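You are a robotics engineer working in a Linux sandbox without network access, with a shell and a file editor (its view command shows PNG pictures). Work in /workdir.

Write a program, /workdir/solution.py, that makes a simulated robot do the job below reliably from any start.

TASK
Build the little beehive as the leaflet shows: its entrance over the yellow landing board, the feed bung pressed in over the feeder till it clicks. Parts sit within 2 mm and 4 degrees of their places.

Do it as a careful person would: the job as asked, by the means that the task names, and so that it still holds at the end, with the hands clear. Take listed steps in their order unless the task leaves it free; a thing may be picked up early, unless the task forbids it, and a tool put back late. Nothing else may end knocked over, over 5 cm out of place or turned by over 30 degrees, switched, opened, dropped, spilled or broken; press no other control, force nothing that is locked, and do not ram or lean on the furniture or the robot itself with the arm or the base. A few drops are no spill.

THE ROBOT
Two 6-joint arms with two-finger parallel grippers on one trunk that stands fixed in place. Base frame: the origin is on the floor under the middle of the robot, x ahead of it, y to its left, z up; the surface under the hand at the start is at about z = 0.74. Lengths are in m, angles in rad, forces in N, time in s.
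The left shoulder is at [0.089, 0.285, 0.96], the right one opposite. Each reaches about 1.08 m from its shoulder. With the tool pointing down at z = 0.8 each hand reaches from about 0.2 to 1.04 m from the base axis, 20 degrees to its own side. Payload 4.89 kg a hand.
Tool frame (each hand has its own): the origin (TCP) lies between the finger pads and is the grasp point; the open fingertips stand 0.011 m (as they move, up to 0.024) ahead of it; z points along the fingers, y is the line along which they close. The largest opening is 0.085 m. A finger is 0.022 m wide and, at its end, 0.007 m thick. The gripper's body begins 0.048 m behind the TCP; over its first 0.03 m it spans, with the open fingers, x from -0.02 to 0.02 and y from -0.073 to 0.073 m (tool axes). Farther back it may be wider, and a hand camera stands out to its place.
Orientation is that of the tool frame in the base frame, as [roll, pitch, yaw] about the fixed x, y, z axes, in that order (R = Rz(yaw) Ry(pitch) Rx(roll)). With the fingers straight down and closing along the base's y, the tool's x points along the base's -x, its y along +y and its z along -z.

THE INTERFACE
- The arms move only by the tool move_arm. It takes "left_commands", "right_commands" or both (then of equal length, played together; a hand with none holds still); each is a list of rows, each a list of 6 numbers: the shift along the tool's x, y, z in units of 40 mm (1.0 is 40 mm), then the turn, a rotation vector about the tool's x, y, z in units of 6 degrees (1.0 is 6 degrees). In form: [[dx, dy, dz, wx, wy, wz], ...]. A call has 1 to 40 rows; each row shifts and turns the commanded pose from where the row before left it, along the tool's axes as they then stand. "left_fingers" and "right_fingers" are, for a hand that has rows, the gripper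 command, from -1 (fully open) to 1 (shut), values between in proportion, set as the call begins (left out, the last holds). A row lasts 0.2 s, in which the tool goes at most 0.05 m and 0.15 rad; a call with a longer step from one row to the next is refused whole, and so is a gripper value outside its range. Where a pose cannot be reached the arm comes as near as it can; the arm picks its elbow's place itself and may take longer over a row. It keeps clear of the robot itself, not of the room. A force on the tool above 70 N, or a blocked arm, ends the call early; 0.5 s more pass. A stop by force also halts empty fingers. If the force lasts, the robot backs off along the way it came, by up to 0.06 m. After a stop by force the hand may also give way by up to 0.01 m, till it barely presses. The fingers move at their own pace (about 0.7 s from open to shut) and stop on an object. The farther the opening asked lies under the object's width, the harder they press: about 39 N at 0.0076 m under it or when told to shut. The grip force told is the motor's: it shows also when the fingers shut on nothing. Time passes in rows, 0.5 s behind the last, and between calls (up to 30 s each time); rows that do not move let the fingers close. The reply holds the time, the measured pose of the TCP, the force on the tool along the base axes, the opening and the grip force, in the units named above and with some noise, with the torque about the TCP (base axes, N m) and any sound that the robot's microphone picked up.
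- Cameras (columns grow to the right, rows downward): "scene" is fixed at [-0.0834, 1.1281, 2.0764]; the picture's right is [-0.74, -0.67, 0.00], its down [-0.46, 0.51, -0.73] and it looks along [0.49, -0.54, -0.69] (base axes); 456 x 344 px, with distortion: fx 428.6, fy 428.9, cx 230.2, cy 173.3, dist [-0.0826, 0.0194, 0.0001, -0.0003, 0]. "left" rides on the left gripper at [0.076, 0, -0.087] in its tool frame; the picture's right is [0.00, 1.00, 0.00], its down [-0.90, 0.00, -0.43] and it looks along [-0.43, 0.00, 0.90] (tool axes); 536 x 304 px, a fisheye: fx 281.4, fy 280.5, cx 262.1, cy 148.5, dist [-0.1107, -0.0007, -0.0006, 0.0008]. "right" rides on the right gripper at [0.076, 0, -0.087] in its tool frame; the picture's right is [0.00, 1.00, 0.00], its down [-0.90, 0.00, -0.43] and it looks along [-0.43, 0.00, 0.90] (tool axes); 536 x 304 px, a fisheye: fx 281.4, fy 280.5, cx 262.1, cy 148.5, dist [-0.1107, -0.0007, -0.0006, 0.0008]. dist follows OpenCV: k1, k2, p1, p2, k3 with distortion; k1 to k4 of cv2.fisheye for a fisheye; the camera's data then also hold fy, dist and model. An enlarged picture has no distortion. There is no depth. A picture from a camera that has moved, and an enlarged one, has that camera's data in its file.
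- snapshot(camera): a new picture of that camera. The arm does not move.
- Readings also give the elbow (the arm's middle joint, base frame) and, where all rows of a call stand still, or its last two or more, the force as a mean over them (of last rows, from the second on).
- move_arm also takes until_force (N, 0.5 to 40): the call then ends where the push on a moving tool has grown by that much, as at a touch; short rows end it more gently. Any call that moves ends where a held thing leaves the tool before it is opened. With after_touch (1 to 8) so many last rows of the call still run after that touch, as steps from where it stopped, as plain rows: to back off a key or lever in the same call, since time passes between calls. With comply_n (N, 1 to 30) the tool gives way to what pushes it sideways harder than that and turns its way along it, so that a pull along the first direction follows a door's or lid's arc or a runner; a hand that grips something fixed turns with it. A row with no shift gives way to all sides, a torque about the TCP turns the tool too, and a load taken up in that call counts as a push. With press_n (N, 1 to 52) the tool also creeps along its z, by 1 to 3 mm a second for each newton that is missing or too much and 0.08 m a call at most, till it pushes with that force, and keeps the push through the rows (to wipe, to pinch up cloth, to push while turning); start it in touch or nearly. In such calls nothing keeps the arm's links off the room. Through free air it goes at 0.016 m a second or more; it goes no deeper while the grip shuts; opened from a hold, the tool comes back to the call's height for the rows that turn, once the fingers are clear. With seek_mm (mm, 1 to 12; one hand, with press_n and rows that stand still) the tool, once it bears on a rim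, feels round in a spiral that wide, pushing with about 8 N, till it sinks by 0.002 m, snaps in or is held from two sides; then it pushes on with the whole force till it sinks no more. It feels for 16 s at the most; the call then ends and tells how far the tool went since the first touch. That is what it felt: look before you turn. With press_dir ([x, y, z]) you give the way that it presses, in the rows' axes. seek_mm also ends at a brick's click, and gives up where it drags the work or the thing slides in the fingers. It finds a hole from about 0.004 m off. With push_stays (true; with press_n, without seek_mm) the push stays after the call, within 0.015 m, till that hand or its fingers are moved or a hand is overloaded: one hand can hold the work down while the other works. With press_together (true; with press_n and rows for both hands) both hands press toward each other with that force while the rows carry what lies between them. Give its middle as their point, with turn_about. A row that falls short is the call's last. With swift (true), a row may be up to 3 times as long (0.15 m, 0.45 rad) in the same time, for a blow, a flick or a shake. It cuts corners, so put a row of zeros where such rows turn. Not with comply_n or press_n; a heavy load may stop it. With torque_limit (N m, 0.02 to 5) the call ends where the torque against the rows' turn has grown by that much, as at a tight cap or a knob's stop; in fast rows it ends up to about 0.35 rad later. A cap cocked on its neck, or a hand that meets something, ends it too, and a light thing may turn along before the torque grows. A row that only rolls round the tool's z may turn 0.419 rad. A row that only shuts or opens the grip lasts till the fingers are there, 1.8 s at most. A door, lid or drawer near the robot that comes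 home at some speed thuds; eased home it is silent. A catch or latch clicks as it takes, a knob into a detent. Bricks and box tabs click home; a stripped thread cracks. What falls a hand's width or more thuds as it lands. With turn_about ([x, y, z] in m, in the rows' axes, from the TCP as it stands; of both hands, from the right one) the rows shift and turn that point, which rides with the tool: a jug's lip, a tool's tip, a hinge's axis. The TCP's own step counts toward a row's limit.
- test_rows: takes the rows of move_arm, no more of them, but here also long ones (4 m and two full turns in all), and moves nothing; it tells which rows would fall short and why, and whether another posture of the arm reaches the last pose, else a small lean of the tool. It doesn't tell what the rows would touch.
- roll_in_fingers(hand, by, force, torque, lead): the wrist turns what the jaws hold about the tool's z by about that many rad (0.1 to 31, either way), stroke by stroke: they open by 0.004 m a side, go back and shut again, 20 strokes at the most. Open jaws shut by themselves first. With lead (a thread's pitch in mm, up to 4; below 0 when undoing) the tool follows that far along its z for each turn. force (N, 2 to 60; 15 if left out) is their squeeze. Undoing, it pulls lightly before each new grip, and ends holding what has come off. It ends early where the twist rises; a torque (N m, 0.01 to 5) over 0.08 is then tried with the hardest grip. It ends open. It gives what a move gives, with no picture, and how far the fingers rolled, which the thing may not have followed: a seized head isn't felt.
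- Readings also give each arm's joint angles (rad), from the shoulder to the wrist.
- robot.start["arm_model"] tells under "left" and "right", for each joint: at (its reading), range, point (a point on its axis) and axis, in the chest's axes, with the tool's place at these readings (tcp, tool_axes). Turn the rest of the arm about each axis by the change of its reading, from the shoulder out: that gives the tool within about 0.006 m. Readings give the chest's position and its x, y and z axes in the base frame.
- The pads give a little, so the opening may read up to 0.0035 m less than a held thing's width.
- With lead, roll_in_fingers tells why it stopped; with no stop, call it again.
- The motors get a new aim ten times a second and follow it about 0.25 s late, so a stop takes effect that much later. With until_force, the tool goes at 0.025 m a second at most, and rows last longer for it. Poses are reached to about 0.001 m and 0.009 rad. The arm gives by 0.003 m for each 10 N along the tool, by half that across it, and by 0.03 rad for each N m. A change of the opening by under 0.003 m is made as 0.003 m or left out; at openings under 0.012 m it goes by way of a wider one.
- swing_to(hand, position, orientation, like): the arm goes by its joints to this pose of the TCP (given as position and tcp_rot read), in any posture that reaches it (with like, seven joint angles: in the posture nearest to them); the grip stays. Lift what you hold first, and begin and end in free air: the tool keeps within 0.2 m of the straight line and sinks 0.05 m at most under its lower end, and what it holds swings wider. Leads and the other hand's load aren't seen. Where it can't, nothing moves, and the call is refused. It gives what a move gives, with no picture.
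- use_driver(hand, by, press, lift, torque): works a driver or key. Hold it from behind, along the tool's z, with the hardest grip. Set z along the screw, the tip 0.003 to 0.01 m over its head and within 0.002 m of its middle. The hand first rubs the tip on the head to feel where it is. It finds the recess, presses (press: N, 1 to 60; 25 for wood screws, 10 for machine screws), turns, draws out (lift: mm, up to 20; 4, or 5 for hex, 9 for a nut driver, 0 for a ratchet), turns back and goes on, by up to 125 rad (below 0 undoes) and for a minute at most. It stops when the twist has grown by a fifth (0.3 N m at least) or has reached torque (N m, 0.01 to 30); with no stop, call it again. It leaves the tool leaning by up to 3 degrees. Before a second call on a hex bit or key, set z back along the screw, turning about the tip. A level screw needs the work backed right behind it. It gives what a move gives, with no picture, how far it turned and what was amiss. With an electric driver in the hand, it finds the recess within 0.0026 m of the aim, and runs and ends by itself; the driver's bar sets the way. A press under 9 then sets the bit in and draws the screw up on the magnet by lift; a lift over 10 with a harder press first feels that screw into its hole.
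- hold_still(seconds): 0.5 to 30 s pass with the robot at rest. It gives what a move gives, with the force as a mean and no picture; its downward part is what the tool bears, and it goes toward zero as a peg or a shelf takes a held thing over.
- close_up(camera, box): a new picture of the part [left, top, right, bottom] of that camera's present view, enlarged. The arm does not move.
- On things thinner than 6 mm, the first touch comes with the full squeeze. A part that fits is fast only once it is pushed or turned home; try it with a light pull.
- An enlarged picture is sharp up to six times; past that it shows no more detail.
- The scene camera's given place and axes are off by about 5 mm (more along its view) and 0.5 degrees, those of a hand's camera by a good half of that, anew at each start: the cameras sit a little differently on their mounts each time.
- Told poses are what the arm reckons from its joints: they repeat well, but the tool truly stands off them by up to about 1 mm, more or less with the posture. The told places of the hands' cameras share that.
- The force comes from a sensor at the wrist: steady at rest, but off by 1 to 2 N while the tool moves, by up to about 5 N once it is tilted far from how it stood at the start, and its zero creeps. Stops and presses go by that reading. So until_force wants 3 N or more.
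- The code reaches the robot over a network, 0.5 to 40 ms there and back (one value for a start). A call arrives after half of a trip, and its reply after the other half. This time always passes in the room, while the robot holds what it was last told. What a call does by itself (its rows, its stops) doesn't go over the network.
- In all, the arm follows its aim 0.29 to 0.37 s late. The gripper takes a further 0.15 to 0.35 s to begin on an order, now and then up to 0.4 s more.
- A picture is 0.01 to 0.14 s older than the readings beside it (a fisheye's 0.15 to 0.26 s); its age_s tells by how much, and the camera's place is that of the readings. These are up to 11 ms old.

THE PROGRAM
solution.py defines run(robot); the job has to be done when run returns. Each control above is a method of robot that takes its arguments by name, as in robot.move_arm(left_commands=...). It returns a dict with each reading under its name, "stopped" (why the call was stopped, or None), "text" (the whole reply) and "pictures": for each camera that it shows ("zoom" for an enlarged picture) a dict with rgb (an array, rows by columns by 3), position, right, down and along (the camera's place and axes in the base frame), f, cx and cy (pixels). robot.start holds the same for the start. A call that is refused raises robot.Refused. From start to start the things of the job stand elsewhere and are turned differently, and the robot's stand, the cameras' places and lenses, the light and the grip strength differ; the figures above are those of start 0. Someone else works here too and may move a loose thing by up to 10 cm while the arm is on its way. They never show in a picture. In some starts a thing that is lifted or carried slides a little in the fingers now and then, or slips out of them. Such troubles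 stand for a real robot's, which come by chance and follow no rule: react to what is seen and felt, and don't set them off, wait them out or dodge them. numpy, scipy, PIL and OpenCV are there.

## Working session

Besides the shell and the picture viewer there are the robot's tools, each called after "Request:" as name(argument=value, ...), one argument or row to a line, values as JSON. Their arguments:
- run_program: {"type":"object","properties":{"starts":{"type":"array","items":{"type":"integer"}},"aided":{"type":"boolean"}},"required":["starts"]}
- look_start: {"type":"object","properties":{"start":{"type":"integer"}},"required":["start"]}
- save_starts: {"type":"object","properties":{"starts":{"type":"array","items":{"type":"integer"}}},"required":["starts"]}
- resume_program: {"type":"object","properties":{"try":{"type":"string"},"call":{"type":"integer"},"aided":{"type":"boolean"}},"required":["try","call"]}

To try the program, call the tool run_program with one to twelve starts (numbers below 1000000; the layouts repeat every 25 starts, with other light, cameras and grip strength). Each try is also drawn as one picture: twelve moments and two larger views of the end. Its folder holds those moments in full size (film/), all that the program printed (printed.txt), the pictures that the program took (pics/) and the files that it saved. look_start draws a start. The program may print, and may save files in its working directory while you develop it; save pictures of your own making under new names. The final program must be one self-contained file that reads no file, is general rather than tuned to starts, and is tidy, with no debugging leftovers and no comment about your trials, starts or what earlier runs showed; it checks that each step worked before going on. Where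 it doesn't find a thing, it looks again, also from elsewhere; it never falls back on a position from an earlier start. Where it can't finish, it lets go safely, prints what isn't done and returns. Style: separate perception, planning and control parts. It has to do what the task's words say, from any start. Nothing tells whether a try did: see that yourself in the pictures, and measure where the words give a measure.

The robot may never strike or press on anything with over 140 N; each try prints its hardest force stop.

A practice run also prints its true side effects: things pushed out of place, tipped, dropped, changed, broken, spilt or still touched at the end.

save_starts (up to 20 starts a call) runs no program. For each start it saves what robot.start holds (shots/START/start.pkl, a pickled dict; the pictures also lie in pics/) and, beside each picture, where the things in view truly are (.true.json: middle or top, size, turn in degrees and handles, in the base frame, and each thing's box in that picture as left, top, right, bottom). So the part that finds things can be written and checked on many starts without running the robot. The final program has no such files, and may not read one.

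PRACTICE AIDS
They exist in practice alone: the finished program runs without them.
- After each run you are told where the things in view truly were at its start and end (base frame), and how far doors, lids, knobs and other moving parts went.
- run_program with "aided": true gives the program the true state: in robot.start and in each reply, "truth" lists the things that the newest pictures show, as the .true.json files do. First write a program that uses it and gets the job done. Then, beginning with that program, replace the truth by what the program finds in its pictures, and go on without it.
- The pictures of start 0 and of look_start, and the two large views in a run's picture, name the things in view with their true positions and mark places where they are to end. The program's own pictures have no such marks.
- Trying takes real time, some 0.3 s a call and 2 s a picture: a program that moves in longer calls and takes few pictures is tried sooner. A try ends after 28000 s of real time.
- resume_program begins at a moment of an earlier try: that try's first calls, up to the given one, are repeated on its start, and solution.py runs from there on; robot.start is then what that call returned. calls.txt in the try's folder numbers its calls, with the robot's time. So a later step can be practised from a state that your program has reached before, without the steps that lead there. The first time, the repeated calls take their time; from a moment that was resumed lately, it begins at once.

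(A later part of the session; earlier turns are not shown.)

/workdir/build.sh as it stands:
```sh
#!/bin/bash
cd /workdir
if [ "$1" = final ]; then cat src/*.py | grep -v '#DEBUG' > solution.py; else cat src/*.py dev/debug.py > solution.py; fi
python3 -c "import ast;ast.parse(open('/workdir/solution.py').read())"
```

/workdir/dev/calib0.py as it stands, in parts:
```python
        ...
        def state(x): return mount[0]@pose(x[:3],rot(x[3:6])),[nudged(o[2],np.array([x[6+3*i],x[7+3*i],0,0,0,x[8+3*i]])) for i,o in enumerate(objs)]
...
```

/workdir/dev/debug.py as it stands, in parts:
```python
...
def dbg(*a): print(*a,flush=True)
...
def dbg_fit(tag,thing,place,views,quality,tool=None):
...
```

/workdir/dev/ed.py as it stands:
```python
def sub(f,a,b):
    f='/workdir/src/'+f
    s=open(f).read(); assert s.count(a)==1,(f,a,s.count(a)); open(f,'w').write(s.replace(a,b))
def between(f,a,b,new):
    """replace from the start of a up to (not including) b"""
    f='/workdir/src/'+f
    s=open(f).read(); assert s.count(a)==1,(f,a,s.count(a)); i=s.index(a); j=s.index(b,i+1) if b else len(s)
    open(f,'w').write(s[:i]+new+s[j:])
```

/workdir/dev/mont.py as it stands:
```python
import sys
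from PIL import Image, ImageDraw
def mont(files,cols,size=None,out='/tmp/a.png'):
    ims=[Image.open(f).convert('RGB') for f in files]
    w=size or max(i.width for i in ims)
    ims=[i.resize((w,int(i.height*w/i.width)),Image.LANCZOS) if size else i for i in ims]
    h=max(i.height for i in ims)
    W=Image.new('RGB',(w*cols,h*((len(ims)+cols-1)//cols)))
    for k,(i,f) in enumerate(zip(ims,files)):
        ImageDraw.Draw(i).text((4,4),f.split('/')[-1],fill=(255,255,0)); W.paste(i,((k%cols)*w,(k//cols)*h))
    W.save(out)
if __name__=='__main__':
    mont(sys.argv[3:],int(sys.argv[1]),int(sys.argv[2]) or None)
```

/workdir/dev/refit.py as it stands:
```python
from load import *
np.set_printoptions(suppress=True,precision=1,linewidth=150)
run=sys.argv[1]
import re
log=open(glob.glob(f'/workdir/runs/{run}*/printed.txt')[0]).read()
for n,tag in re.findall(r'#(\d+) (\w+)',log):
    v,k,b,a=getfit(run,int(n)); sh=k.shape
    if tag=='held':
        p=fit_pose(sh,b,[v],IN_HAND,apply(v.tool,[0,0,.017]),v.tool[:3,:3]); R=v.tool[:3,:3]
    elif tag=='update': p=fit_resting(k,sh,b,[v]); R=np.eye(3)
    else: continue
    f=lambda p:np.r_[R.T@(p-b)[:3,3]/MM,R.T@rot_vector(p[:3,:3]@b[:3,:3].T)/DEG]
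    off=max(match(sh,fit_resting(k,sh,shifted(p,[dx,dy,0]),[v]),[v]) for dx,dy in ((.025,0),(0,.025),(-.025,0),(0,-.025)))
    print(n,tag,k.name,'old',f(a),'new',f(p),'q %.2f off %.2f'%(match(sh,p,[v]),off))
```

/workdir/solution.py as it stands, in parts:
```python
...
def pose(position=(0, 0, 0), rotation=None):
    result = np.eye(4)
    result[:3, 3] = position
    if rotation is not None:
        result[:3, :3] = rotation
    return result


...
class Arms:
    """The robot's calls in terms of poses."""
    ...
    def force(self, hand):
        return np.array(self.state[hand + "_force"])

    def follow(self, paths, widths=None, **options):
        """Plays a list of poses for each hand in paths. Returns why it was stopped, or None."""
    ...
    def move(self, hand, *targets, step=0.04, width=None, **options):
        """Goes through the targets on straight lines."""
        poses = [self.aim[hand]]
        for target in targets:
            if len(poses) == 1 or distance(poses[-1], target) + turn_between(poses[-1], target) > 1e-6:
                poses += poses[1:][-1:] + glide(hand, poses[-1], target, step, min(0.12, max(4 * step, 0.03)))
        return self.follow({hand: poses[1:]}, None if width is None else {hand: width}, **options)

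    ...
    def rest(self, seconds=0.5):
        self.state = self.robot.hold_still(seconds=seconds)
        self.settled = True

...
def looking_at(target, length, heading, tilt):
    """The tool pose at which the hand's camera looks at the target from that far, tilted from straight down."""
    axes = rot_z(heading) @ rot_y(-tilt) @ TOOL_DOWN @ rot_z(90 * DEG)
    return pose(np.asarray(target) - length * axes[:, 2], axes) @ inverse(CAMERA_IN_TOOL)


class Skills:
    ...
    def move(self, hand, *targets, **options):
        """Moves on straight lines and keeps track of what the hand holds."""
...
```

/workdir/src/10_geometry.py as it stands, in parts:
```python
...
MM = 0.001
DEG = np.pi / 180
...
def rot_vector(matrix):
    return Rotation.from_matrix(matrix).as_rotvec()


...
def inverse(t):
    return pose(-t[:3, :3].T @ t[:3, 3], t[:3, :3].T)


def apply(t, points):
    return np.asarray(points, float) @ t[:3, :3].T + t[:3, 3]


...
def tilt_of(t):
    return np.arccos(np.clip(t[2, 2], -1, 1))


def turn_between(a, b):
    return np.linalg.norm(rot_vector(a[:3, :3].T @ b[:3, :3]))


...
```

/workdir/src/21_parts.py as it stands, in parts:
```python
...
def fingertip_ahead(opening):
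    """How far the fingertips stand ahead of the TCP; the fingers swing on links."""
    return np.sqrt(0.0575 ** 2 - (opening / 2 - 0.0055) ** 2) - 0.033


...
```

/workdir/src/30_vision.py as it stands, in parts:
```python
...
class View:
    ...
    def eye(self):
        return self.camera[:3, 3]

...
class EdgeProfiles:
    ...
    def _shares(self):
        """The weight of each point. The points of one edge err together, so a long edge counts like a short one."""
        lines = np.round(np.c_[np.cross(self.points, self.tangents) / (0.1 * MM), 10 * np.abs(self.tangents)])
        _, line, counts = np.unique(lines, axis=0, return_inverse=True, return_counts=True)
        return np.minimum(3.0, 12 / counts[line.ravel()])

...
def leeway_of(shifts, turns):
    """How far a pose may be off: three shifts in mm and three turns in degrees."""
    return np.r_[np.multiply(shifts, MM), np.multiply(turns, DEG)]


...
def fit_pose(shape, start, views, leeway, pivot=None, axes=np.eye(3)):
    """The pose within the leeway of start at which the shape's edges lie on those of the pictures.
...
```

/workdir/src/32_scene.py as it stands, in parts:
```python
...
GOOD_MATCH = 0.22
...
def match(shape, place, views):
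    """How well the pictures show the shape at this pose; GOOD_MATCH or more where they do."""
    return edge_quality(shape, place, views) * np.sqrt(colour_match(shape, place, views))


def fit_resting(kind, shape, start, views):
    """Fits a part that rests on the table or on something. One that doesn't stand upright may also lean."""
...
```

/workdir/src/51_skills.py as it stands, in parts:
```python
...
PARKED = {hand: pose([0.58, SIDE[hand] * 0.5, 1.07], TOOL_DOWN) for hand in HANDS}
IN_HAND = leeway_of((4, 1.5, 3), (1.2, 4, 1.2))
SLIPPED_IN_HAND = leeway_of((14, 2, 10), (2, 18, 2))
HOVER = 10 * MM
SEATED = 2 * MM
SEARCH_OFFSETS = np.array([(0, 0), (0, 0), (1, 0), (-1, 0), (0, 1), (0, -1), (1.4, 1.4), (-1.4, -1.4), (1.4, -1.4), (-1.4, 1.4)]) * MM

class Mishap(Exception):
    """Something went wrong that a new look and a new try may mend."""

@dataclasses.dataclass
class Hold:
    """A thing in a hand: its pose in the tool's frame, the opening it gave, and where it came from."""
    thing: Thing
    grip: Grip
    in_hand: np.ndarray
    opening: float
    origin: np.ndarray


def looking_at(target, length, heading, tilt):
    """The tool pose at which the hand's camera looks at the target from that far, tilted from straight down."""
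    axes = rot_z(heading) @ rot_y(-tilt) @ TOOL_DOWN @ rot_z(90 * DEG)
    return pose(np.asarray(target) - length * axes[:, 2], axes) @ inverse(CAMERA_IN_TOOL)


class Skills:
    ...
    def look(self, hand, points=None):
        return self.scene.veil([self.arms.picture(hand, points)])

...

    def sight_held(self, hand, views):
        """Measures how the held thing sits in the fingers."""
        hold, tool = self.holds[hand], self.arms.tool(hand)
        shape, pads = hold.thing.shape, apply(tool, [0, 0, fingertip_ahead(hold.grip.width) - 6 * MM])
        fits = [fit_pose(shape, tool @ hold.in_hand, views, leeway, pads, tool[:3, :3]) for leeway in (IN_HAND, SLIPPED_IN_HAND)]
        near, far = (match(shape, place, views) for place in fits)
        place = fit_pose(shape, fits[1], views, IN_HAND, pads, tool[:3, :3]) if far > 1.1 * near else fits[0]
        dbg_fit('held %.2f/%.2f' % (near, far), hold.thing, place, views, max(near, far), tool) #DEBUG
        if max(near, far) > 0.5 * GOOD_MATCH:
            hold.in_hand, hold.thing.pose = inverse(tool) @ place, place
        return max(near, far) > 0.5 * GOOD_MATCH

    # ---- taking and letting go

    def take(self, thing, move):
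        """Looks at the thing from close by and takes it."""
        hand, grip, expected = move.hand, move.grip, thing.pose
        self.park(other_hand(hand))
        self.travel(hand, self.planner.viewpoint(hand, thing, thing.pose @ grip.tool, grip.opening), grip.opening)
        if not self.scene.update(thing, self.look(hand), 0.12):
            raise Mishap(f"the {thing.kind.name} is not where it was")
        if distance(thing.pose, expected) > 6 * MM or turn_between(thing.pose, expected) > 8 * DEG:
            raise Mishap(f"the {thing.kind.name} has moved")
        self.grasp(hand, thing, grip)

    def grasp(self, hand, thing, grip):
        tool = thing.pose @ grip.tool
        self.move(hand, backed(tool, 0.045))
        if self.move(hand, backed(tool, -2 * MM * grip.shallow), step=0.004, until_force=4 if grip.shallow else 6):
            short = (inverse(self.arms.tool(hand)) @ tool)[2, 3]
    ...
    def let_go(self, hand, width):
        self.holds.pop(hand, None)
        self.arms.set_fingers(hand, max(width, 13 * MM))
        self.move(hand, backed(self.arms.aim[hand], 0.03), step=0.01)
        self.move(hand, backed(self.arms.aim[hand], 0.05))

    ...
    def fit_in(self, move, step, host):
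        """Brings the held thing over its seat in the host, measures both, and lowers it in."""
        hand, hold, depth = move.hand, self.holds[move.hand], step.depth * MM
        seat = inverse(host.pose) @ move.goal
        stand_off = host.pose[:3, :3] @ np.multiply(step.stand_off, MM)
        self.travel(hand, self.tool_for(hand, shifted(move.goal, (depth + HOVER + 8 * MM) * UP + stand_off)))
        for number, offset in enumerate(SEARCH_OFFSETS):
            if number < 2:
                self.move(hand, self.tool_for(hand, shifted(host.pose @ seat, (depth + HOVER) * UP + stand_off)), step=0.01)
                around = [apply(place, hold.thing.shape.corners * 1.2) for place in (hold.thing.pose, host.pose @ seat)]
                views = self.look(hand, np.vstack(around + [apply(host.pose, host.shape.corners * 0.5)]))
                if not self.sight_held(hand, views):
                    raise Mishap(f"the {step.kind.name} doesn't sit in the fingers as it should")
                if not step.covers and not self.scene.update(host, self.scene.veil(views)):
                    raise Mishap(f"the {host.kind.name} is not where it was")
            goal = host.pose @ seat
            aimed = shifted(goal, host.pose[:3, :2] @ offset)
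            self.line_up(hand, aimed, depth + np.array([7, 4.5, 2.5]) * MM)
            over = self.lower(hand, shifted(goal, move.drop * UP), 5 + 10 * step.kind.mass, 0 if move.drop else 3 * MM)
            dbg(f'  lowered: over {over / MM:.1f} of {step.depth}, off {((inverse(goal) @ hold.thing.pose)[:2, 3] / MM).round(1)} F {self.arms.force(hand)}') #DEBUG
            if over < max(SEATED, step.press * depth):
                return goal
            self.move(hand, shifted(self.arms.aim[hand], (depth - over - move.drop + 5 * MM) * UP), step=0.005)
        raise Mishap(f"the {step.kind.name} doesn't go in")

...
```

```bash
cd /workdir/dev && python3 - <<'EOF'
from ed import *
sub('30_vision.py','return np.minimum(3.0, 12 / counts[line.ravel()])','return 1 / (0.4 + counts[line.ravel()] / 14)')
sub('30_vision.py','so a long edge counts like a short one','so a long edge counts little more than a short one')
between('51_skills.py','\nIN_HAND = leeway_of','HOVER =','''
IN_HAND = leeway_of((4, 1.5, 3), (1.2, 4, 1.2))
FIRM_IN_HAND = leeway_of((2, 1, 0.05), (1.2, 1, 1.2))
SLIPPED_IN_HAND = leeway_of((14, 2, 10), (2, 18, 2))
''')
between('51_skills.py','@dataclasses.dataclass\nclass Hold','def looking_at','''@dataclasses.dataclass
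class Hold:
    """A thing in a hand: its pose in the tool's frame, the opening it gave, and where it came from.
    `bias` leads from the pose that a single picture suggests to the true one."""
    thing: Thing
    grip: Grip
    in_hand: np.ndarray
    opening: float
    origin: np.ndarray
    bias: np.ndarray = dataclasses.field(default_factory=lambda: np.eye(4))


''')
between('51_skills.py','    def sight_held','    # ---- taking and letting go','''    def fit_held(self, hand, start, views, leeway):
        tool = self.arms.tool(hand)
        pads = apply(tool, [0, 0, fingertip_ahead(self.holds[hand].grip.width) - 6 * MM])
        return fit_pose(self.holds[hand].thing.shape, start, views, leeway, pads, tool[:3, :3])

    def sight_grasped(self, hand):
        """Measures the thing just gripped, which still stands where it stood. Tells whether it is there."""
        hold, thing = self.holds[hand], self.holds[hand].thing
        views = self.look(hand, apply(thing.pose, thing.shape.corners * 1.2))
        tool = self.arms.tool(hand)
        if tilt_of(thing.pose) > 2 * DEG:
            return self.sight_held(hand, views)
        place = fit_resting(thing.kind, thing.shape, tool @ hold.in_hand, views)
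        quality = match(thing.shape, place, views)
        dbg_fit('grasped', thing, place, views, quality, tool) #DEBUG
        hold.in_hand, thing.pose = inverse(tool) @ place, place
        hold.bias = hold.in_hand @ inverse(self.fit_held(hand, place, views, IN_HAND)) @ tool
        dbg('    bias', (apply(hold.bias, [0, 0, 0.02]) / MM - [0, 0, 20]).round(1), (rot_vector(hold.bias[:3, :3]) / DEG).round(1)) #DEBUG
        return quality > 0.6 * GOOD_MATCH

    def sight_held(self, hand, views):
        """Measures how the held thing sits in the fingers now. Tells whether it was seen there."""
        hold, tool = self.holds[hand], self.arms.tool(hand)
        shape, expected = hold.thing.shape, tool @ inverse(hold.bias) @ hold.in_hand
        fits = [self.fit_held(hand, expected, views, leeway) for leeway in (IN_HAND, SLIPPED_IN_HAND)]
        near, far = (match(shape, place, views) for place in fits)
        place = self.fit_held(hand, fits[1], views, IN_HAND) if far > 1.1 * near else fits[0]
        slid = (inverse(tool) @ place @ inverse(expected) @ tool)[2, 3]
        if abs(slid) < 1.3 * MM and turn_between(place, expected) < 2 * DEG:
            place = self.fit_held(hand, expected, views, FIRM_IN_HAND)
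        place = tool @ hold.bias @ inverse(tool) @ place
        dbg_fit('held %.2f/%.2f slid %.1f' % (near, far, slid / MM), hold.thing, place, views, max(near, far), tool) #DEBUG
        if max(near, far) > 0.5 * GOOD_MATCH:
            hold.in_hand, hold.thing.pose = inverse(tool) @ place, place
        return max(near, far) > 0.5 * GOOD_MATCH

''')
sub('51_skills.py','''        self.grasp(hand, thing, grip)

    def grasp''','''        self.grasp(hand, thing, grip)
        if not self.sight_grasped(hand):
            self.let_go(hand, grip.opening)
            raise Mishap(f"the {thing.kind.name} doesn't sit in the fingers as it should")

    def grasp''')
sub('51_skills.py','if over < max(SEATED, step.press * depth):','if over < max(min(4 * MM, max(SEATED, depth / 10)), step.press * depth):')
EOF
python3 refit.py 013 | grep held; cd .. && ./build.sh && echo built
```

```text
2 held feeder old [-1.2  0.1  1.5 -0.3 -0.1  0.2] new [-1.1 -0.   1.5 -0.2 -0.   0.2] q 0.55 off 0.09
4 held floor old [ 0.2 -0.1  0.4  0.   0.2 -0.3] new [ 0.2 -0.2 -0.1  0.2 -0.4 -0. ] q 0.45 off 0.28
6 held mesh screen old [-0.2  0.2 -1.5 -0.  -0.1  0.1] new [-0.4  0.2 -1.4 -0.1 -0.4  0.1] q 0.59 off 0.43
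11 held body old [-0.3  0.1  0.6 -0.2  0.   0.2] new [-0.1  0.1  0.6 -0.3  0.1  0.2] q 0.43 off 0.16
16 held entrance slide old [-0.4 -0.1 -0.9  0.7  1.  -0.2] new [-2.6 -0.1 -1.6  0.6  2.8 -0.3] q 0.58 off 0.20
18 held entrance slide old [ 0.7  0.5 -0.9 -0.1  0.5  0. ] new [ 0.7  0.5 -0.5 -0.2  0.7  0. ] q 0.64 off 0.25
23 held division board old [ 2.4  0.2 -1.6  0.2  1.   0.1] new [ 0.4  0.1 -0.6  0.3 -0.1  0.1] q 0.61 off 0.38
25 held division board old [ 0.   0.  -0.2 -0.   0.1 -0. ] new [ 2.4  0.2 -1.6 -0.1  1.2 -0.1] q 0.56 off 0.30
built
```

Request:
run_program(
  starts=[0],
)

```text
start 0: the program ran to its end; ended at 684 s after 361 calls; force stops 0; side effects: none; picture: runs/014_start0/film.png
truly, at the start (base frame, m): hive floor middle [0.947, 0.124, 0.75], turned -86.0 degrees; mesh screen middle [0.851, -0.079, 0.749], turned -163.0 degrees; hive body middle [0.916, 0.444, 0.795], turned 144.0 degrees; entrance slide middle [0.696, 0.568, 0.745], turned 27.0 degrees; division board middle [0.685, 0.244, 0.796], turned -94.0 degrees; wax frame middle [0.694, 0.381, 0.788], turned -94.0 degrees; wax frame middle [0.691, 0.335, 0.788], turned -94.0 degrees; wax frame middle [0.688, 0.29, 0.788], turned -94.0 degrees; fondant feeder middle [0.682, 0.034, 0.788], turned 93.0 degrees; crown board middle [0.693, -0.131, 0.755], turned -89.0 degrees; cell plug middle [0.611, -0.269, 0.757], turned -145.0 degrees; hive roof middle [0.883, -0.262, 0.764], turned -79.0 degrees; feed bung middle [0.722, -0.414, 0.753], turned -74.0 degrees; frame rack middle [0.691, 0.331, 0.751], turned -94.0 degrees; bung block middle [0.695, -0.325, 0.752], turned -90.0 degrees
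truly, at the end (base frame, m): hive floor middle [0.702, 0.077, 0.75], turned -91.0 degrees; hive body middle [0.717, 0.076, 0.809], turned -91.0 degrees; entrance slide middle [0.643, 0.128, 0.791], turned -91.0 degrees; wax frame middle [0.723, 0.138, 0.817], turned -91.0 degrees; crown board middle [0.722, 0.076, 0.875], turned -91.0 degrees; cell plug middle [0.723, 0.12, 0.87], turned -147.0 degrees; hive roof middle [0.723, 0.075, 0.892], turned -91.0 degrees; feed bung middle [0.721, 0.016, 0.875], turned -76.0 degrees; frame rack middle [0.691, 0.331, 0.751], turned -94.0 degrees; bung block middle [0.695, -0.325, 0.752], turned -90.0 degrees
0.  -0.1] r[ 0.1  0.2 -0. ]
  lowered: over 0.5 of 4, off [0.2 0.3] F [-0.4 -0.6  0.8]
  #62 update body q0.26 d[ 0.8 -0.6 -0. ] r[ 0.  -0.  -1.2]
  #63 verify crown board q0.43 d[-0.5 -1.4  0.6] r[-0.2 -0.1  1.2]
STEP feed bung right tilt 0 cost 1.1 t=526.5
  #64 update feed bung q0.37 d[ 0.7 -0.4 -0.1] r[-0.  0. -0.]
  #65 grasped feed bung q0.30 d[-0.6  0.   0.1] r[-0.  0. -0.]
    bias [ 0.5  0.  -0.6] [ 0.1  0.3 -0. ]
  #66 held 0.31/0.31 slid -0.1 feed bung q0.31 d[-0.   0.1  0.3] r[-0.6  0.1 -0. ]
  #67 update crown board q0.31 d[-1.5  1.4  0.1] r[ 0.  -0.   0.8]
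  lowered: over 3.2 of 11, off [0.6 0.1] F [0.4 0.5 1.4]
  SOUND ['heard: snap']
  pressed to 2.3 665, -2.443]
chest position: [0.0, 0.0, 0.9602]
chest axes: [[1.0, 0.0001, 0.0001], [-0.0001, 1.0, 0.0], [-0.0001, 0.0, 1.0]]
heard: snap
stopped in row 21 (right hand): the force on the tool changed by as much as was asked; the commanded pose now lies on the row's line, as far along as the tool got
  #68 update crown board q0.33 d[ 0.2 -0.4 -0. ] r[ 0.  -0.   0.5]
  #69 verify feed bung q0.58 d[-2.1  1.6 -4. ] r[ 2.7  0.3 -0. ]
STEP cell plug left tilt 0 cost 1.4 t=574.5
  #70 update cell plug q0.55 d[ 1.2 -0.3 -0. ] r[-0.  0. -0.]
  #71 grasped cell plug q0.44 d[-0.4 -0.5  0. ] r[-0. -0. -0.]
    bias [ 1.8  0.1 -2.1] [ 0.1  0.7 -0. ]
  #72 held 0.46/0.45 slid 1.0 cell plug q0.46 d[-0.1 -0.3 -0.2] r[-0.1 -0.5  0. ]
  #73 update crown board q0.53 d[0.5 0.3 0.1] r[ 0.   0.  -0.1]
  lowered: over 0.4 of 17.5, off [-0.   0.1] F [0.  0.1 1. ]
  pressed to 0.4 out the tool's z of: [4.189, -1.745]
chest position: [0.0001, 0.0, 0.9602]
chest axes: [[1.0, 0.0, 0.0], [0.0, 1.0, 0.0], [0.0, 0.0, 1.0]]
stopped in row 22 (left hand): the force on the tool changed by as much as was asked; the commanded pose now lies on the row's line, as far along as the tool got
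  #74 update crown board q0.46 d[-0.2 -0.4 -0. ] r[ 0.  0. -0.]
  #75 verify cell plug q0.79 d[-1.4  0.6 -0.7] r[ 1.5  2.6 -0. ]
STEP roof right tilt 0 cost 0.1 t=631.9
  #76 update crown board q0.36 d[ 0.1 -0.6 -0. ] r[-0. -0. -0.]
  #77 update roof q0.36 d[ 0.3 -0.2 -0.1] r[-0.  -0.  -0.4]
  #78 grasped roof q0.47 d[-0.3  0.8  0. ] r[ 0.  -0.   0.2]
    bias [ 0.1 -0.1 -0.4] [-0.6  0.3  0.1]
  #79 held 0.57/0.56 slid 0.1 roof q0.57 d[-0.1  0.1 -0.3] r[-0.1  0.   0.1]
  lowered: over -0.1 of 22, off [-0.3 -0.2] F [ 0.2  0.6 -1.4]
  #80 update crown board q0.00 d[0. 0. 0.] r[-0. -0.  0.]
  #81 verify roof q0.50 d[-0.6  1.7 -2.1] r[-0.9  0.6 -0.1]
```

```bash
cd /workdir/runs/014_start0 && grep -v '^chest\|^stopped\|^heard' printed.txt | head -105 | cut -c1-110
```

```text
cams [ 0.5  0.6  5.8  0.1 -0.1 -0. ] [-0.2 -0.2  4.1 -0.  -0.1  0.2] 16 real 105
site [0.72 0.08] -90.00000000000001
shift feeder left to [0.845 0.325] cost 0.5
  #1 update feeder q0.31 d[ 0.4 -0.9 -0.1] r[0.  0.  0.1]
  #2 grasped feeder q0.24 d[-0.1 -0.6  0.2] r[ 0.  -0.  -0.4]
    bias [ 0.5 -0.3 -1.6] [ 0.   0.1 -0.3]
  #3 held 0.57/0.57 slid -0.1 feeder q0.57 d[ 0.  -0.2 -0.1] r[-0.2 -0.1 -0.1]
shift floor left to [0.72 0.08] cost 1.9
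  #4 update floor q0.47 d[ 0.6 -0.1 -0.1] r[0. 0. 0.]
  #5 grasped floor q0.52 d[ 0.1 -0.8 -0. ] r[-0. -0. -0.]
    bias [-0.2  0.   0.2] [-0.1  0.2 -0. ]
  #6 held 0.45/0.44 slid 0.0 floor q0.45 d[-0.1 -0.2 -0.4] r[-0.1 -0.   0. ]
STEP mesh screen right tilt 0 cost 0.8 t=124.6
  #7 update mesh screen q0.56 d[ 0.2 -0.5  0. ] r[ 0. -0. -0.]
  #8 grasped mesh screen q0.53 d[-0.5 -0.4 -0.1] r[ 0.   0.  -0.3]
    bias [-0.4  0.   1.8] [ 0.1  0.5 -0. ]
  #9 held 0.60/0.59 slid -0.0 mesh screen q0.60 d[ 0.1  0.1 -0.2] r[ 0.1 -0.1 -0.1]
  #10 update floor q0.43 d[-0.4 -0.4 -0. ] r[ 0.   0.  -0.5]
  lowered: over 0.3 of 6, off [-0.2  0.5] F [-0.1  0.4  1.2]
  #11 update floor q0.36 d[ 0.7 -0.7 -0. ] r[ 0.  0. -0.]
  #12 verify mesh screen q0.51 d[-0.2 -0.8  1.1] r[-0.2  0.2  0.6]
STEP body left tilt 0 cost 0.4 t=160.1
  #13 update body q0.40 d[-0.1  0.1 -0.2] r[-0. -0. -0.]
  #14 grasped body q0.46 d[ 0. -1. -0.] r[-0.   0.1  0.1]
    bias [ 0.  -0.   0.1] [ 0.1  0.  -0. ]
  #15 held 0.44/0.44 slid 0.1 body q0.44 d[-0.1  0.2 -0.1] r[-0.2 -0.  -0.1]
  #16 update floor q0.29 d[ 0.7 -0.6 -0. ] r[ 0.  -0.   0.3]
  lowered: over -0.1 of 6, off [ 0.8 -0.2] F [-1.1  0.4  2.2]
  #17 update floor q0.27 d[ 0.5  7.6 -0. ] r[ 0.   0.  -0.1]
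  #18 verify body q0.20 d[ 1.1 -1.  -0.8] r[-0.5  0.1 -0.1]
STEP entrance slide right tilt 10 cost 0.6 t=209.4
  #19 update entrance slide q0.71 d[ 2.5  1.2 -3.2] r[-4.1 -1.8 -2.6]
Trying again: the entrance slide has moved
STEP entrance slide right tilt 10 cost 0.6 t=224.9
  #20 update entrance slide q0.67 d[ 0.3 -0.4 -1.1] r[-0.6 -0.4 -0. ]
  #21 held 0.71/0.71 slid 0.0 entrance slide q0.71 d[-0.4  0.8 -0. ] r[-0.1 -0.1  0.4]
  #22 held 0.57/0.56 slid 0.2 entrance slide q0.57 d[ 0.   0.2 -0. ] r[-0.   0.1  0. ]
  #23 taker entrance slide q0.44 d[-1.2  0.3  1. ] r[ 1.4  0.6 -0.3]
  #24 held 0.67/0.67 slid -0.3 entrance slide q0.67 d[0.1 0.1 0. ] r[-0.1  0.6 -0.1]
  #25 update body q0.58 d[-0.3 -7.3  0.1] r[ 0.   0.  -0.2]
  lowered: over 0.7 of 51, off [-0.3  0.3] F [0.8 1.2 1. ]
  #26 update body q0.50 d[-0.3 -0.5  0.1] r[0. 0. 0.]
  #27 verify entrance slide q0.30 d[-0.1 -0.9 -1.1] r[-3.2  0.1  1. ]
STEP division board left tilt 0 cost 0.0 t=301.1
  #28 update division board q0.62 d[-0.2  0.   0. ] r[ 0.  -0.  -0.2]
  #29 grasped division board q0.54 d[-0.5 -0.2 -0. ] r[-0.  -0.  -0.2]
    bias [-0.1 -0.1  0.3] [0.2 0.1 0.1]
  #30 held 0.61/0.63 slid -0.3 division board q0.63 d[ 0.  -0.1 -0. ] r[0.1 0.1 0. ]
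  #31 update body q0.59 d[ 1.   0.5 -0. ] r[0.  0.  0.2]
  lowered: over 0.4 of 104, off [-0.6  0.4] F [-0.2  1.   0.8]
  #32 update body q0.45 d[-0.5 -0.5 -0.1] r[0. 0. 0.]
  #33 verify division board q0.75 d[-2.5 -0.9  2. ] r[-0.5  1.5 -0.3]
STEP feeder left tilt 0 cost 0.4 t=343.0
  #34 update feeder q0.31 d[ 0.1 -0.3 -0.1] r[-0.   0.  -0.3]
  #35 grasped feeder q0.31 d[-0.1 -0.2 -0. ] r[-0.  -0.  -1.2]
    bias [ 0.3 -1.  -1.8] [ 0.1  0.1 -1.3]
  #36 held 0.74/0.74 slid 0.1 feeder q0.74 d[0.1 0.3 0.5] r[-0.1  0.2  0.2]
  #37 update body q0.38 d[-0.1  0.   0. ] r[ 0. -0. -0.]
  lowered: over -0.0 of 104, off [0.7 0.3] F [ 0.4  0.8 -2.3]
  #38 update body q0.47 d[ 0.4 -1.1  0. ] r[ 0.  -0.  -0.4]
  #39 verify feeder q0.42 d[-0.1  1.4 -1.9] r[ 0.4  0.  -0.3]
STEP wax frame left tilt 0 cost 2.0 t=384.1
  #40 update wax frame q0.50 d[-0.3 -0.   0. ] r[-0.  -0.  -0.1]
  #41 grasped wax frame q0.54 d[-0.4 -0.6 -0. ] r[-0. -0.  0.]
    bias [-0.7 -0.1  0.6] [0.  0.1 0.1]
  #42 held 0.61/0.63 slid -0.5 wax frame q0.63 d[-0.3  0.  -0. ] r[-0.1  0.4  0. ]
  #43 update body q0.60 d[ 0.5  0.6 -0. ] r[ 0.  0. -0.]
  lowered: over 0.6 of 88, off [0.  0.1] F [ 0.2 -0.2 -0.2]
  #44 update body q0.50 d[-0.4 -0.3 -0.1] r[0. 0. 0.]
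  #45 verify wax frame q0.57 d[0.  0.2 7.7] r[ 1.1 -0.   0. ]
STEP wax frame left tilt 0 cost 1.4 t=421.0
  #46 update wax frame q0.56 d[0.3 0.1 0. ] r[-0.  -0.  -0.1]
  #47 grasped wax frame q0.57 d[-0.1 -0.8 -0. ] r[-0.  -0.   0.1]
    bias [-0.2 -0.1  0.8] [ 0.1 -0.3  0.1]
  #48 held 0.73/0.72 slid -0.4 wax frame q0.73 d[ 0.2  0.1 -0. ] r[-0.  -0.  -0.1]
  #49 update body q0.54 d[ 0.4  0.4 -0. ] r[ 0.   0.  -0.1]
  lowered: over 1.3 of 88, off [-0.2 -0.3] F [0.7 0.3 0.9]
  #50 update body q0.50 d[-0.3 -0.8 -0.1] r[ 0.   0.  -0.1]
  #51 verify wax frame q0.47 d[-0.3  2.   7.3] r[-1.6 -0.   0.1]
STEP wax frame left tilt 0 cost 2.7 t=456.8
  #52 update wax frame q0.64 d[-0.1  0.1  0. ] r[-0. -0. -0.]
  #53 grasped wax frame q0.66 d[-0.4  0.1 -0. ] r[ 0.  -0.  -0.1]
    bias [-0.3  0.1  1.1] [ 0.  -0.6 -0.1]
  #54 held 0.57/0.70 slid 0.4 wax frame q0.70 d[ 0.3 -0.1  0.1] r[-0.   0.  -0.2]
  #55 update body q0.52 d[0.5 0.7 0. ] r[0.  0.  0.1]
  lowered: over -0.1 of 88, off [ 1.  -0.4] F [ 0.6  0.  -0.2]
  #56 update body q0.45 d[-0.2 -0.7 -0.1] r[-0.  0. -0.]
  #57 verify wax frame q0.56 d[ 0.2 -2.9  5.8] r[-0.2  0.2  0.1]
STEP crown board left tilt 0 cost 0.0 t=491.5
  #58 update body q0.39 d[-0.6  0.2 -0. ] r[ 0. -0.  0.]
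  #59 update crown board q0.60 d[ 0.7 -0.2  0. ] r[-0. -0.  0.]
  #60 grasped crown board q0.52 d[-0.8 -0.1 -0.2] r[ 0.  -0.1  0. ]
    bias [-0.4 -0.   0.7] [0.1 1.3 0. ]
  #61 held 0.55/0.55 slid -0.3 crown board q0.55 d[ 0.   0.  -0.1] r[ 0.1  0.2 -0. ]
  lowered: over 0.5 of 4, off [0.2 0.3] F [-0.4 -0.6  0.8]
  #62 update body q0.26 d[ 0.8 -0.6 -0. ] r[ 0.  -0.  -1.2]
  #63 verify crown board q0.43 d[-0.5 -1.4  0.6] r[-0.2 -0.1  1.2]
STEP feed bung right tilt 0 cost 1.1 t=526.5
  #64 update feed bung q0.37 d[ 0.7 -0.4 -0.1] r[-0.  0. -0.]
  #65 grasped feed bung q0.30 d[-0.6  0.   0.1] r[-0.  0. -0.]
    bias [ 0.5  0.  -0.6] [ 0.1  0.3 -0. ]
  #66 held 0.31/0.31 slid -0.1 feed bung q0.31 d[-0.   0.1  0.3] r[-0.6  0.1 -0. ]
  #67 update crown board q0.31 d[-1.5  1.4  0.1] r[ 0.  -0.   0.8]
  lowered: over 3.2 of 11, off [0.6 0.1] F [0.4 0.5 1.4]
  SOUND ['heard: snap']
```

View /workdir/runs/014_start0/film.png

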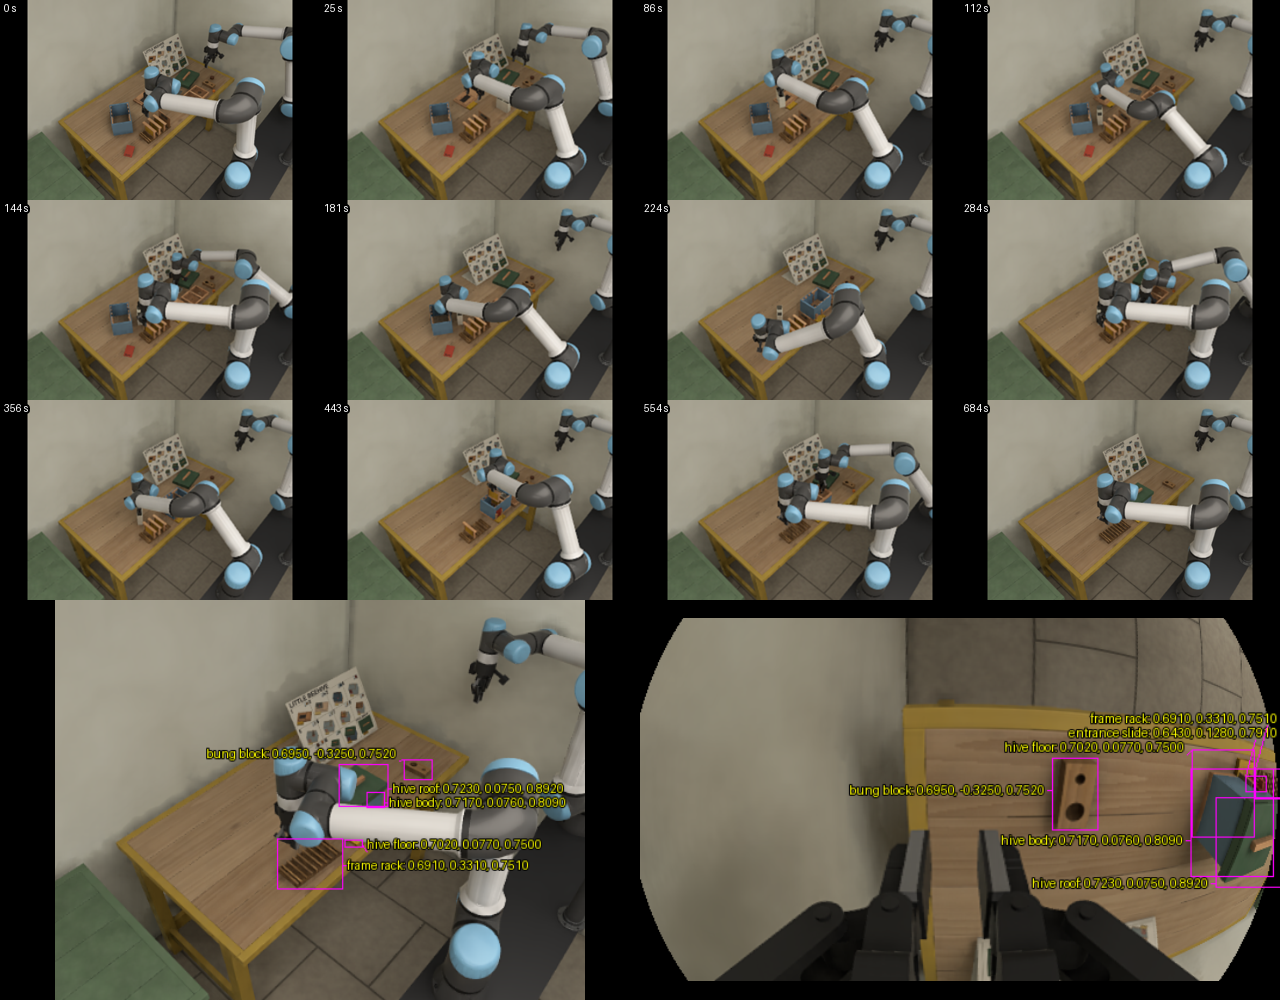

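```bash
cd /workdir/dev; python3 mont.py 3 520 ../runs/014_start0/f0{17,45,57,62,67,69,73,75,02}.jpg; grep -n "press\|snap" ../runs/014_start0/calls.txt | head; grep -n "until_force': 36" -B8 -A2 ../runs/014_start0/moves.txt | cut -c1-170 | head -12
```

```text
3:3 3.1 s snapshot
4:4 3.1 s snapshot
7:7 6.7 s snapshot
8:8 6.7 s snapshot
11:11 9.7 s snapshot
12:12 9.7 s snapshot
15:15 14.0 s snapshot
16:16 14.1 s snapshot
19:19 19.4 s snapshot
20:20 19.4 s snapshot
188-557.7 right 1 {} [0.719, 0.0164, 0.9131] F [0.2, 0.5, 0.3] [-0.07, 0.06, -0.02] w 0.0352 39.3 None []
189-558.6 right 1 {} [0.7197, 0.0169, 0.9114] F [-0.1, 0.5, 0.3] [-0.08, 0.0, 0.0] w 0.0352 38.7 None []
190-559.5 right 1 {} [0.7198, 0.0171, 0.9095] F [0.1, 0.6, 0.1] [-0.1, 0.02, 0.02] w 0.0352 38.7 None []
191-561.3 right 6 {'until_force': 5.0} [0.7201, 0.0169, 0.8988] F [0.4, 0.5, 1.4] [-0.11, 0.06, -0.01] w 0.0352 38.5 stopped in row 6 (right hand): the force on the tool 
192-562.9 right 2 {'right_fingers': 0.06823529411764717} [0.72, 0.017, 0.8988] F [0.4, 0.7, 0.5] [-0.13, 0.05, -0.01] w 0.0396 0.1 None []
193-564.2 right 3 {} [0.72, 0.0169, 0.9288] F [0.0, 0.4, -0.1] [-0.08, 0.03, -0.01] w 0.0396 0.0 None []
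194-565.3 right 2 {} [0.719, 0.0174, 0.9791] F [0.0, 0.9, -0.3] [-0.13, -0.02, -0.01] w 0.0396 0.0 None []
195-567.1 right 2 {'right_fingers': 1.0} [0.7192, 0.0172, 0.9298] F [0.2, 0.3, 0.6] [-0.08, 0.06, 0.01] w 0.0 31.0 None []
196:571.9 right 22 {'until_force': 36} [0.7198, 0.0173, 0.912] F [0.1, 0.3, 3.5] [-0.05, 0.09, 0.0] w 0.0 32.0 stopped in row 21 (right hand): the force on the tool chang
197-573.5 right 4 {} [0.7187, 0.0178, 0.9882] F [-0.1, 0.5, -0.5] [-0.08, 0.0, -0.01] w 0.0 31.0 None []
198-587.6 right 16 {} [0.581, -0.5, 1.0705] F [-0.3, 0.8, 0.0] [-0.16, -0.03, -0.02] w 0.0 31.6 None []
--
```

View /tmp/a.png

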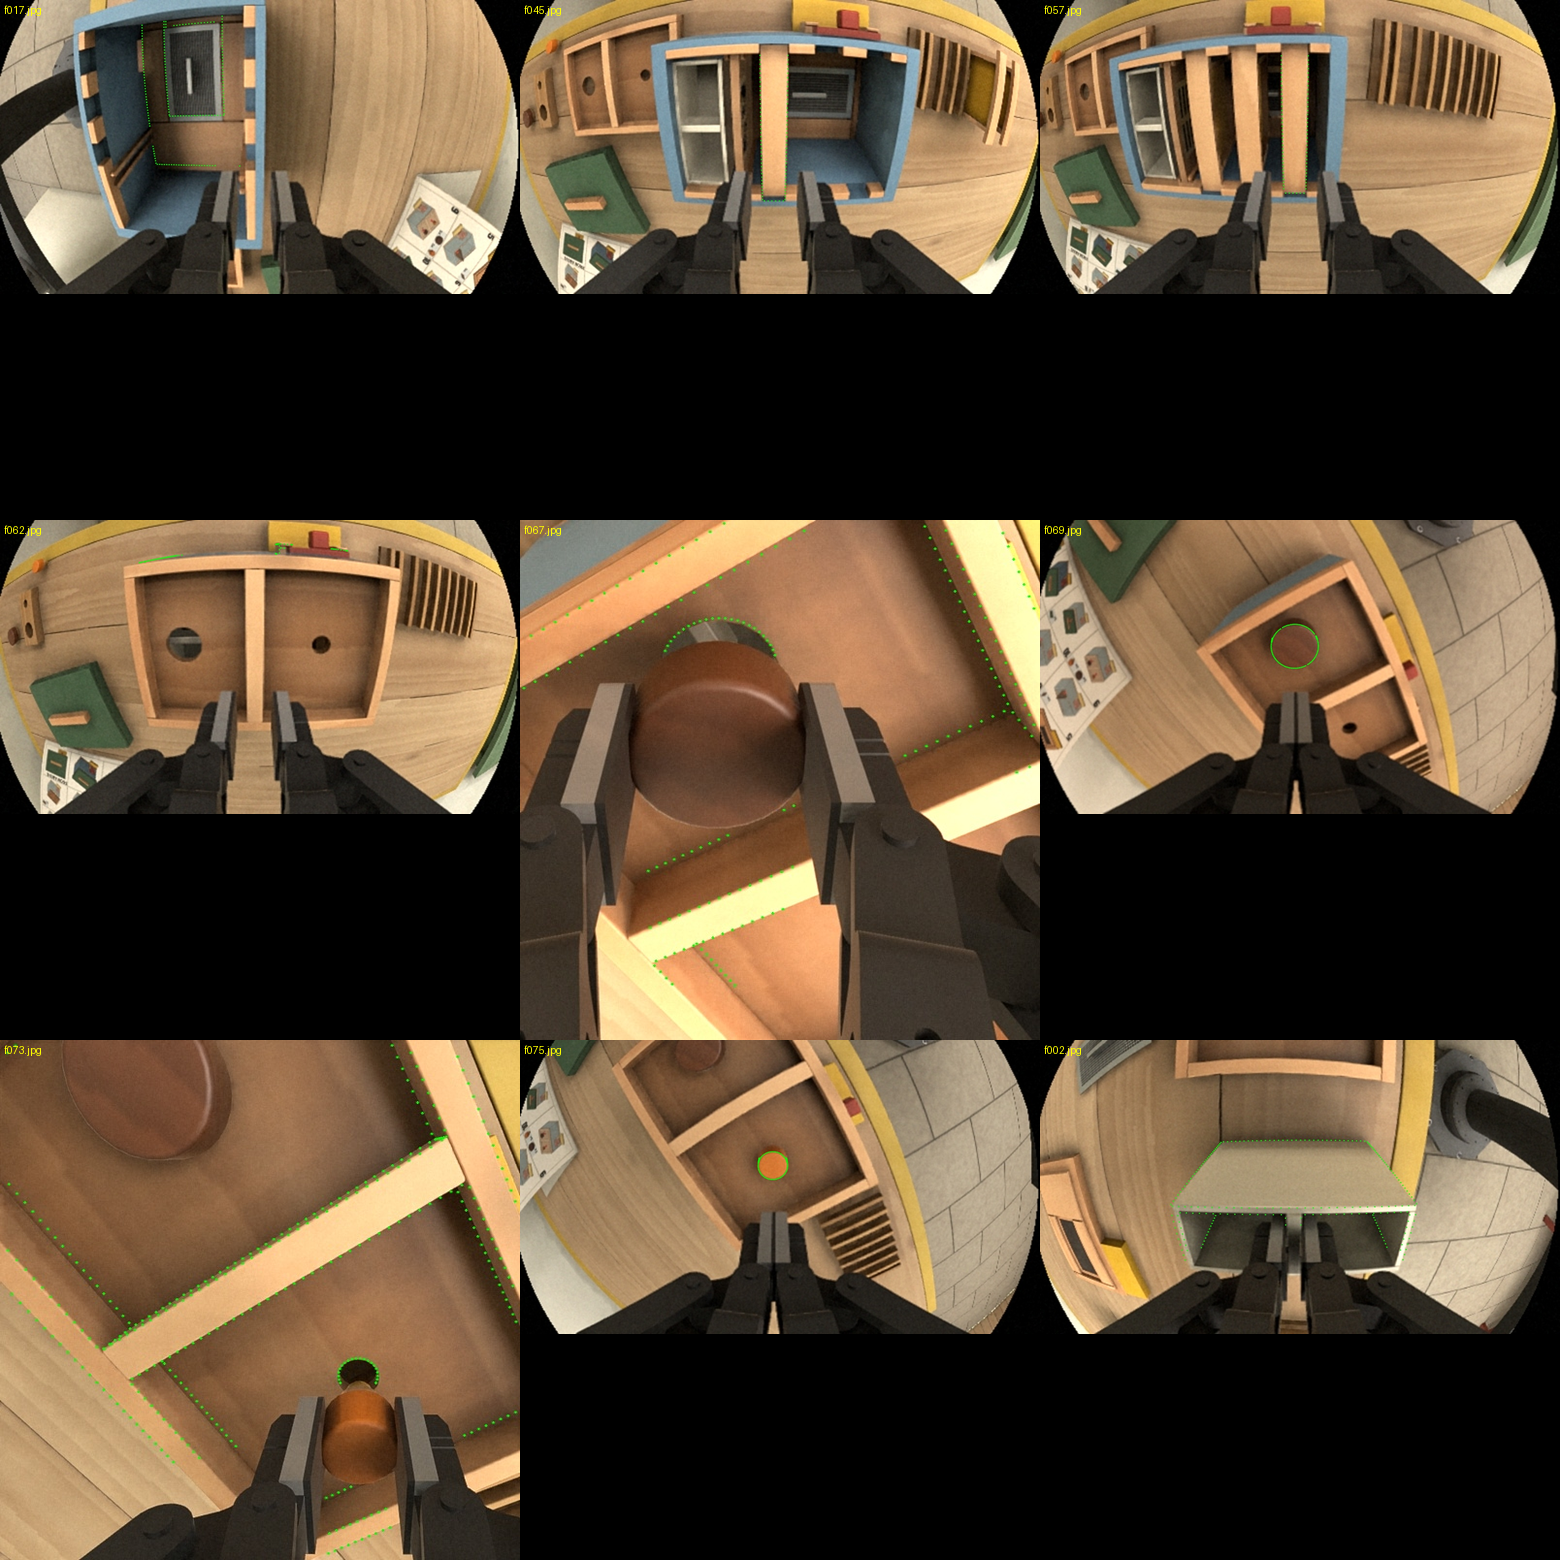

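```bash
cd /workdir; grep -n " 56[0-9]\.\| 57[0-9]\." runs/014_start0/calls.txt | head -20; cat src/*.py dev/debug.py > /tmp/lib.py; cat > /tmp/tail.py <<'EOF'

def run(robot):
    a=Arms(robot); h='right'; R=a.aim[h][:3,:3]
    def touch(x,y,f,tag):
        a.move(h,pose([x,y,0.94],R)); a.move(h,pose([x,y,0.88],R),step=0.002,until_force=f)
        print(tag,f,a.tool(h)[:3,3],a.force(h),[l for l in a.state['text'].split('\n') if 'heard' in l])
    touch(0.7198,0.0173,4,'top')
    a.move(h,a.aim[h],a.aim[h],press_n=50); print(a.tool(h)[:3,3],a.force(h),a.state['text'][-200:])
    a.follow({h:[a.aim[h]]*15},press_n=50); print(a.tool(h)[:3,3],a.force(h),a.state['text'][-200:])
    touch(0.7198,0.0173,4,'top')
    a.move(h,pose([0.7198,0.0173,0.94],R))
    touch(0.7198+0.037,0.0173,4,'board')
    a.move(h,pose([0.7198+0.037,0.0173,0.94],R))
    touch(0.722,0.070,4,'handle')
    a.move(h,pose([0.722,0.07,0.96],R))
    for k,(hd,t) in enumerate(((0,55),(60,50))):
        a.move(h,looking_at([0.7205,0.0165,0.875],0.17,hd*DEG,t*DEG),width=0.085); a.rest()
        p=robot.close_up(camera=h,box=[190,80,330,220])['pictures']['zoom']; cv2.imwrite(f'b{k}.png',p['rgb'][:,:,::-1])
EOF
cat /tmp/lib.py /tmp/tail.py > solution.py
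```

```text
300:300 561.3 s move_arm
301:301 562.9 s move_arm
302:302 564.2 s move_arm
303:303 565.3 s move_arm
304:304 567.1 s move_arm
305:305 571.9 s move_arm
306:306 573.5 s move_arm
307:307 574.5 s hold_still
308:308 574.6 s snapshot
```

```bash
cd /workdir; sed -i 's/((0,55),(60,50))/((0,45),(40,45))/; s/0.875\],0.17/0.875],0.19/' solution.py
```

```text
(no output)
```

Request:
resume_program(
  try="runs/014_start0",
  call=308,
)

```text
start 0: the program ran to its end; ended at 608 s after 19 calls; force stops 0; side effects: none; picture: runs/015_start0/film.png
truly, at the start (base frame, m): hive floor middle [0.947, 0.124, 0.75], turned -86.0 degrees; mesh screen middle [0.851, -0.079, 0.749], turned -163.0 degrees; hive body middle [0.916, 0.444, 0.795], turned 144.0 degrees; entrance slide middle [0.696, 0.568, 0.745], turned 27.0 degrees; division board middle [0.685, 0.244, 0.796], turned -94.0 degrees; wax frame middle [0.694, 0.381, 0.788], turned -94.0 degrees; wax frame middle [0.691, 0.335, 0.788], turned -94.0 degrees; wax frame middle [0.688, 0.29, 0.788], turned -94.0 degrees; fondant feeder middle [0.682, 0.034, 0.788], turned 93.0 degrees; crown board middle [0.693, -0.131, 0.755], turned -89.0 degrees; cell plug middle [0.611, -0.269, 0.757], turned -145.0 degrees; hive roof middle [0.883, -0.262, 0.764], turned -79.0 degrees; feed bung middle [0.722, -0.414, 0.753], turned -74.0 degrees; frame rack middle [0.691, 0.331, 0.751], turned -94.0 degrees; bung block middle [0.695, -0.325, 0.752], turned -90.0 degrees
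truly, at the end (base frame, m): hive floor middle [0.703, 0.078, 0.75], turned -91.0 degrees; mesh screen middle [0.722, 0.103, 0.763], turned -91.0 degrees; hive body middle [0.717, 0.077, 0.809], turned -91.0 degrees; entrance slide middle [0.643, 0.128, 0.791], turned -91.0 degrees; division board middle [0.722, 0.04, 0.808], turned -91.0 degrees; wax frame middle [0.723, 0.138, 0.817], turned -91.0 degrees; wax frame middle [0.722, 0.103, 0.817], turned -91.0 degrees; wax frame middle [0.723, 0.067, 0.817], turned -91.0 degrees; fondant feeder middle [0.723, 0.011, 0.808], turned -91.0 degrees; crown board middle [0.722, 0.077, 0.875], turned -91.0 degrees; cell plug middle [0.611, -0.269, 0.757], turned -145.0 degrees; hive roof middle [0.883, -0.262, 0.764], turned -79.0 degrees; feed bung middle [0.721, 0.017, 0.875], turned -76.0 degrees; bung block middle [0.695, -0.325, 0.752], turned -90.0 degrees; frame rack middle [0.691, 0.331, 0.751], turned -94.0 degrees
top 4 [0.7202 0.0167 0.9122] [0.  0.5 1.1] []
[0.7202 0.0167 0.912 ] [-1.9 -0.7 11. ] w: [0.332, -0.2912, 1.26]
right joints allow a turn about the tool's z of: [3.665, -2.443]
chest position: [-0.0002, 0.0, 0.9602]
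chest axes: [[1.0, 0.0, 0.0003], [0.0, 1.0, 0.0], [-0.0003, 0.0, 1.0]]
[0.7206 0.017  0.9117] [-8.9 -4.9 49.8] .2907, 1.2599]
right joints allow a turn about the tool's z of: [3.665, -2.443]
chest position: [-0.0011, -0.0001, 0.9601]
chest axes: [[1.0, 0.0, 0.0014], [0.0, 1.0, 0.0002], [-0.0014, -0.0002, 1.0]]
top 4 [0.7209 0.0173 0.9121] [0.  0.4 1.2] []
board 4 [0.757  0.017  0.8959] [0.2 1.  1.4] []
handle 4 [0.7229 0.0696 0.9141] [0.4 0.8 1.2] []
```

```bash
cd /workdir/dev; python3 mont.py 2 600 ../runs/015_start0/b[01].png
```

```text
(no output)
```

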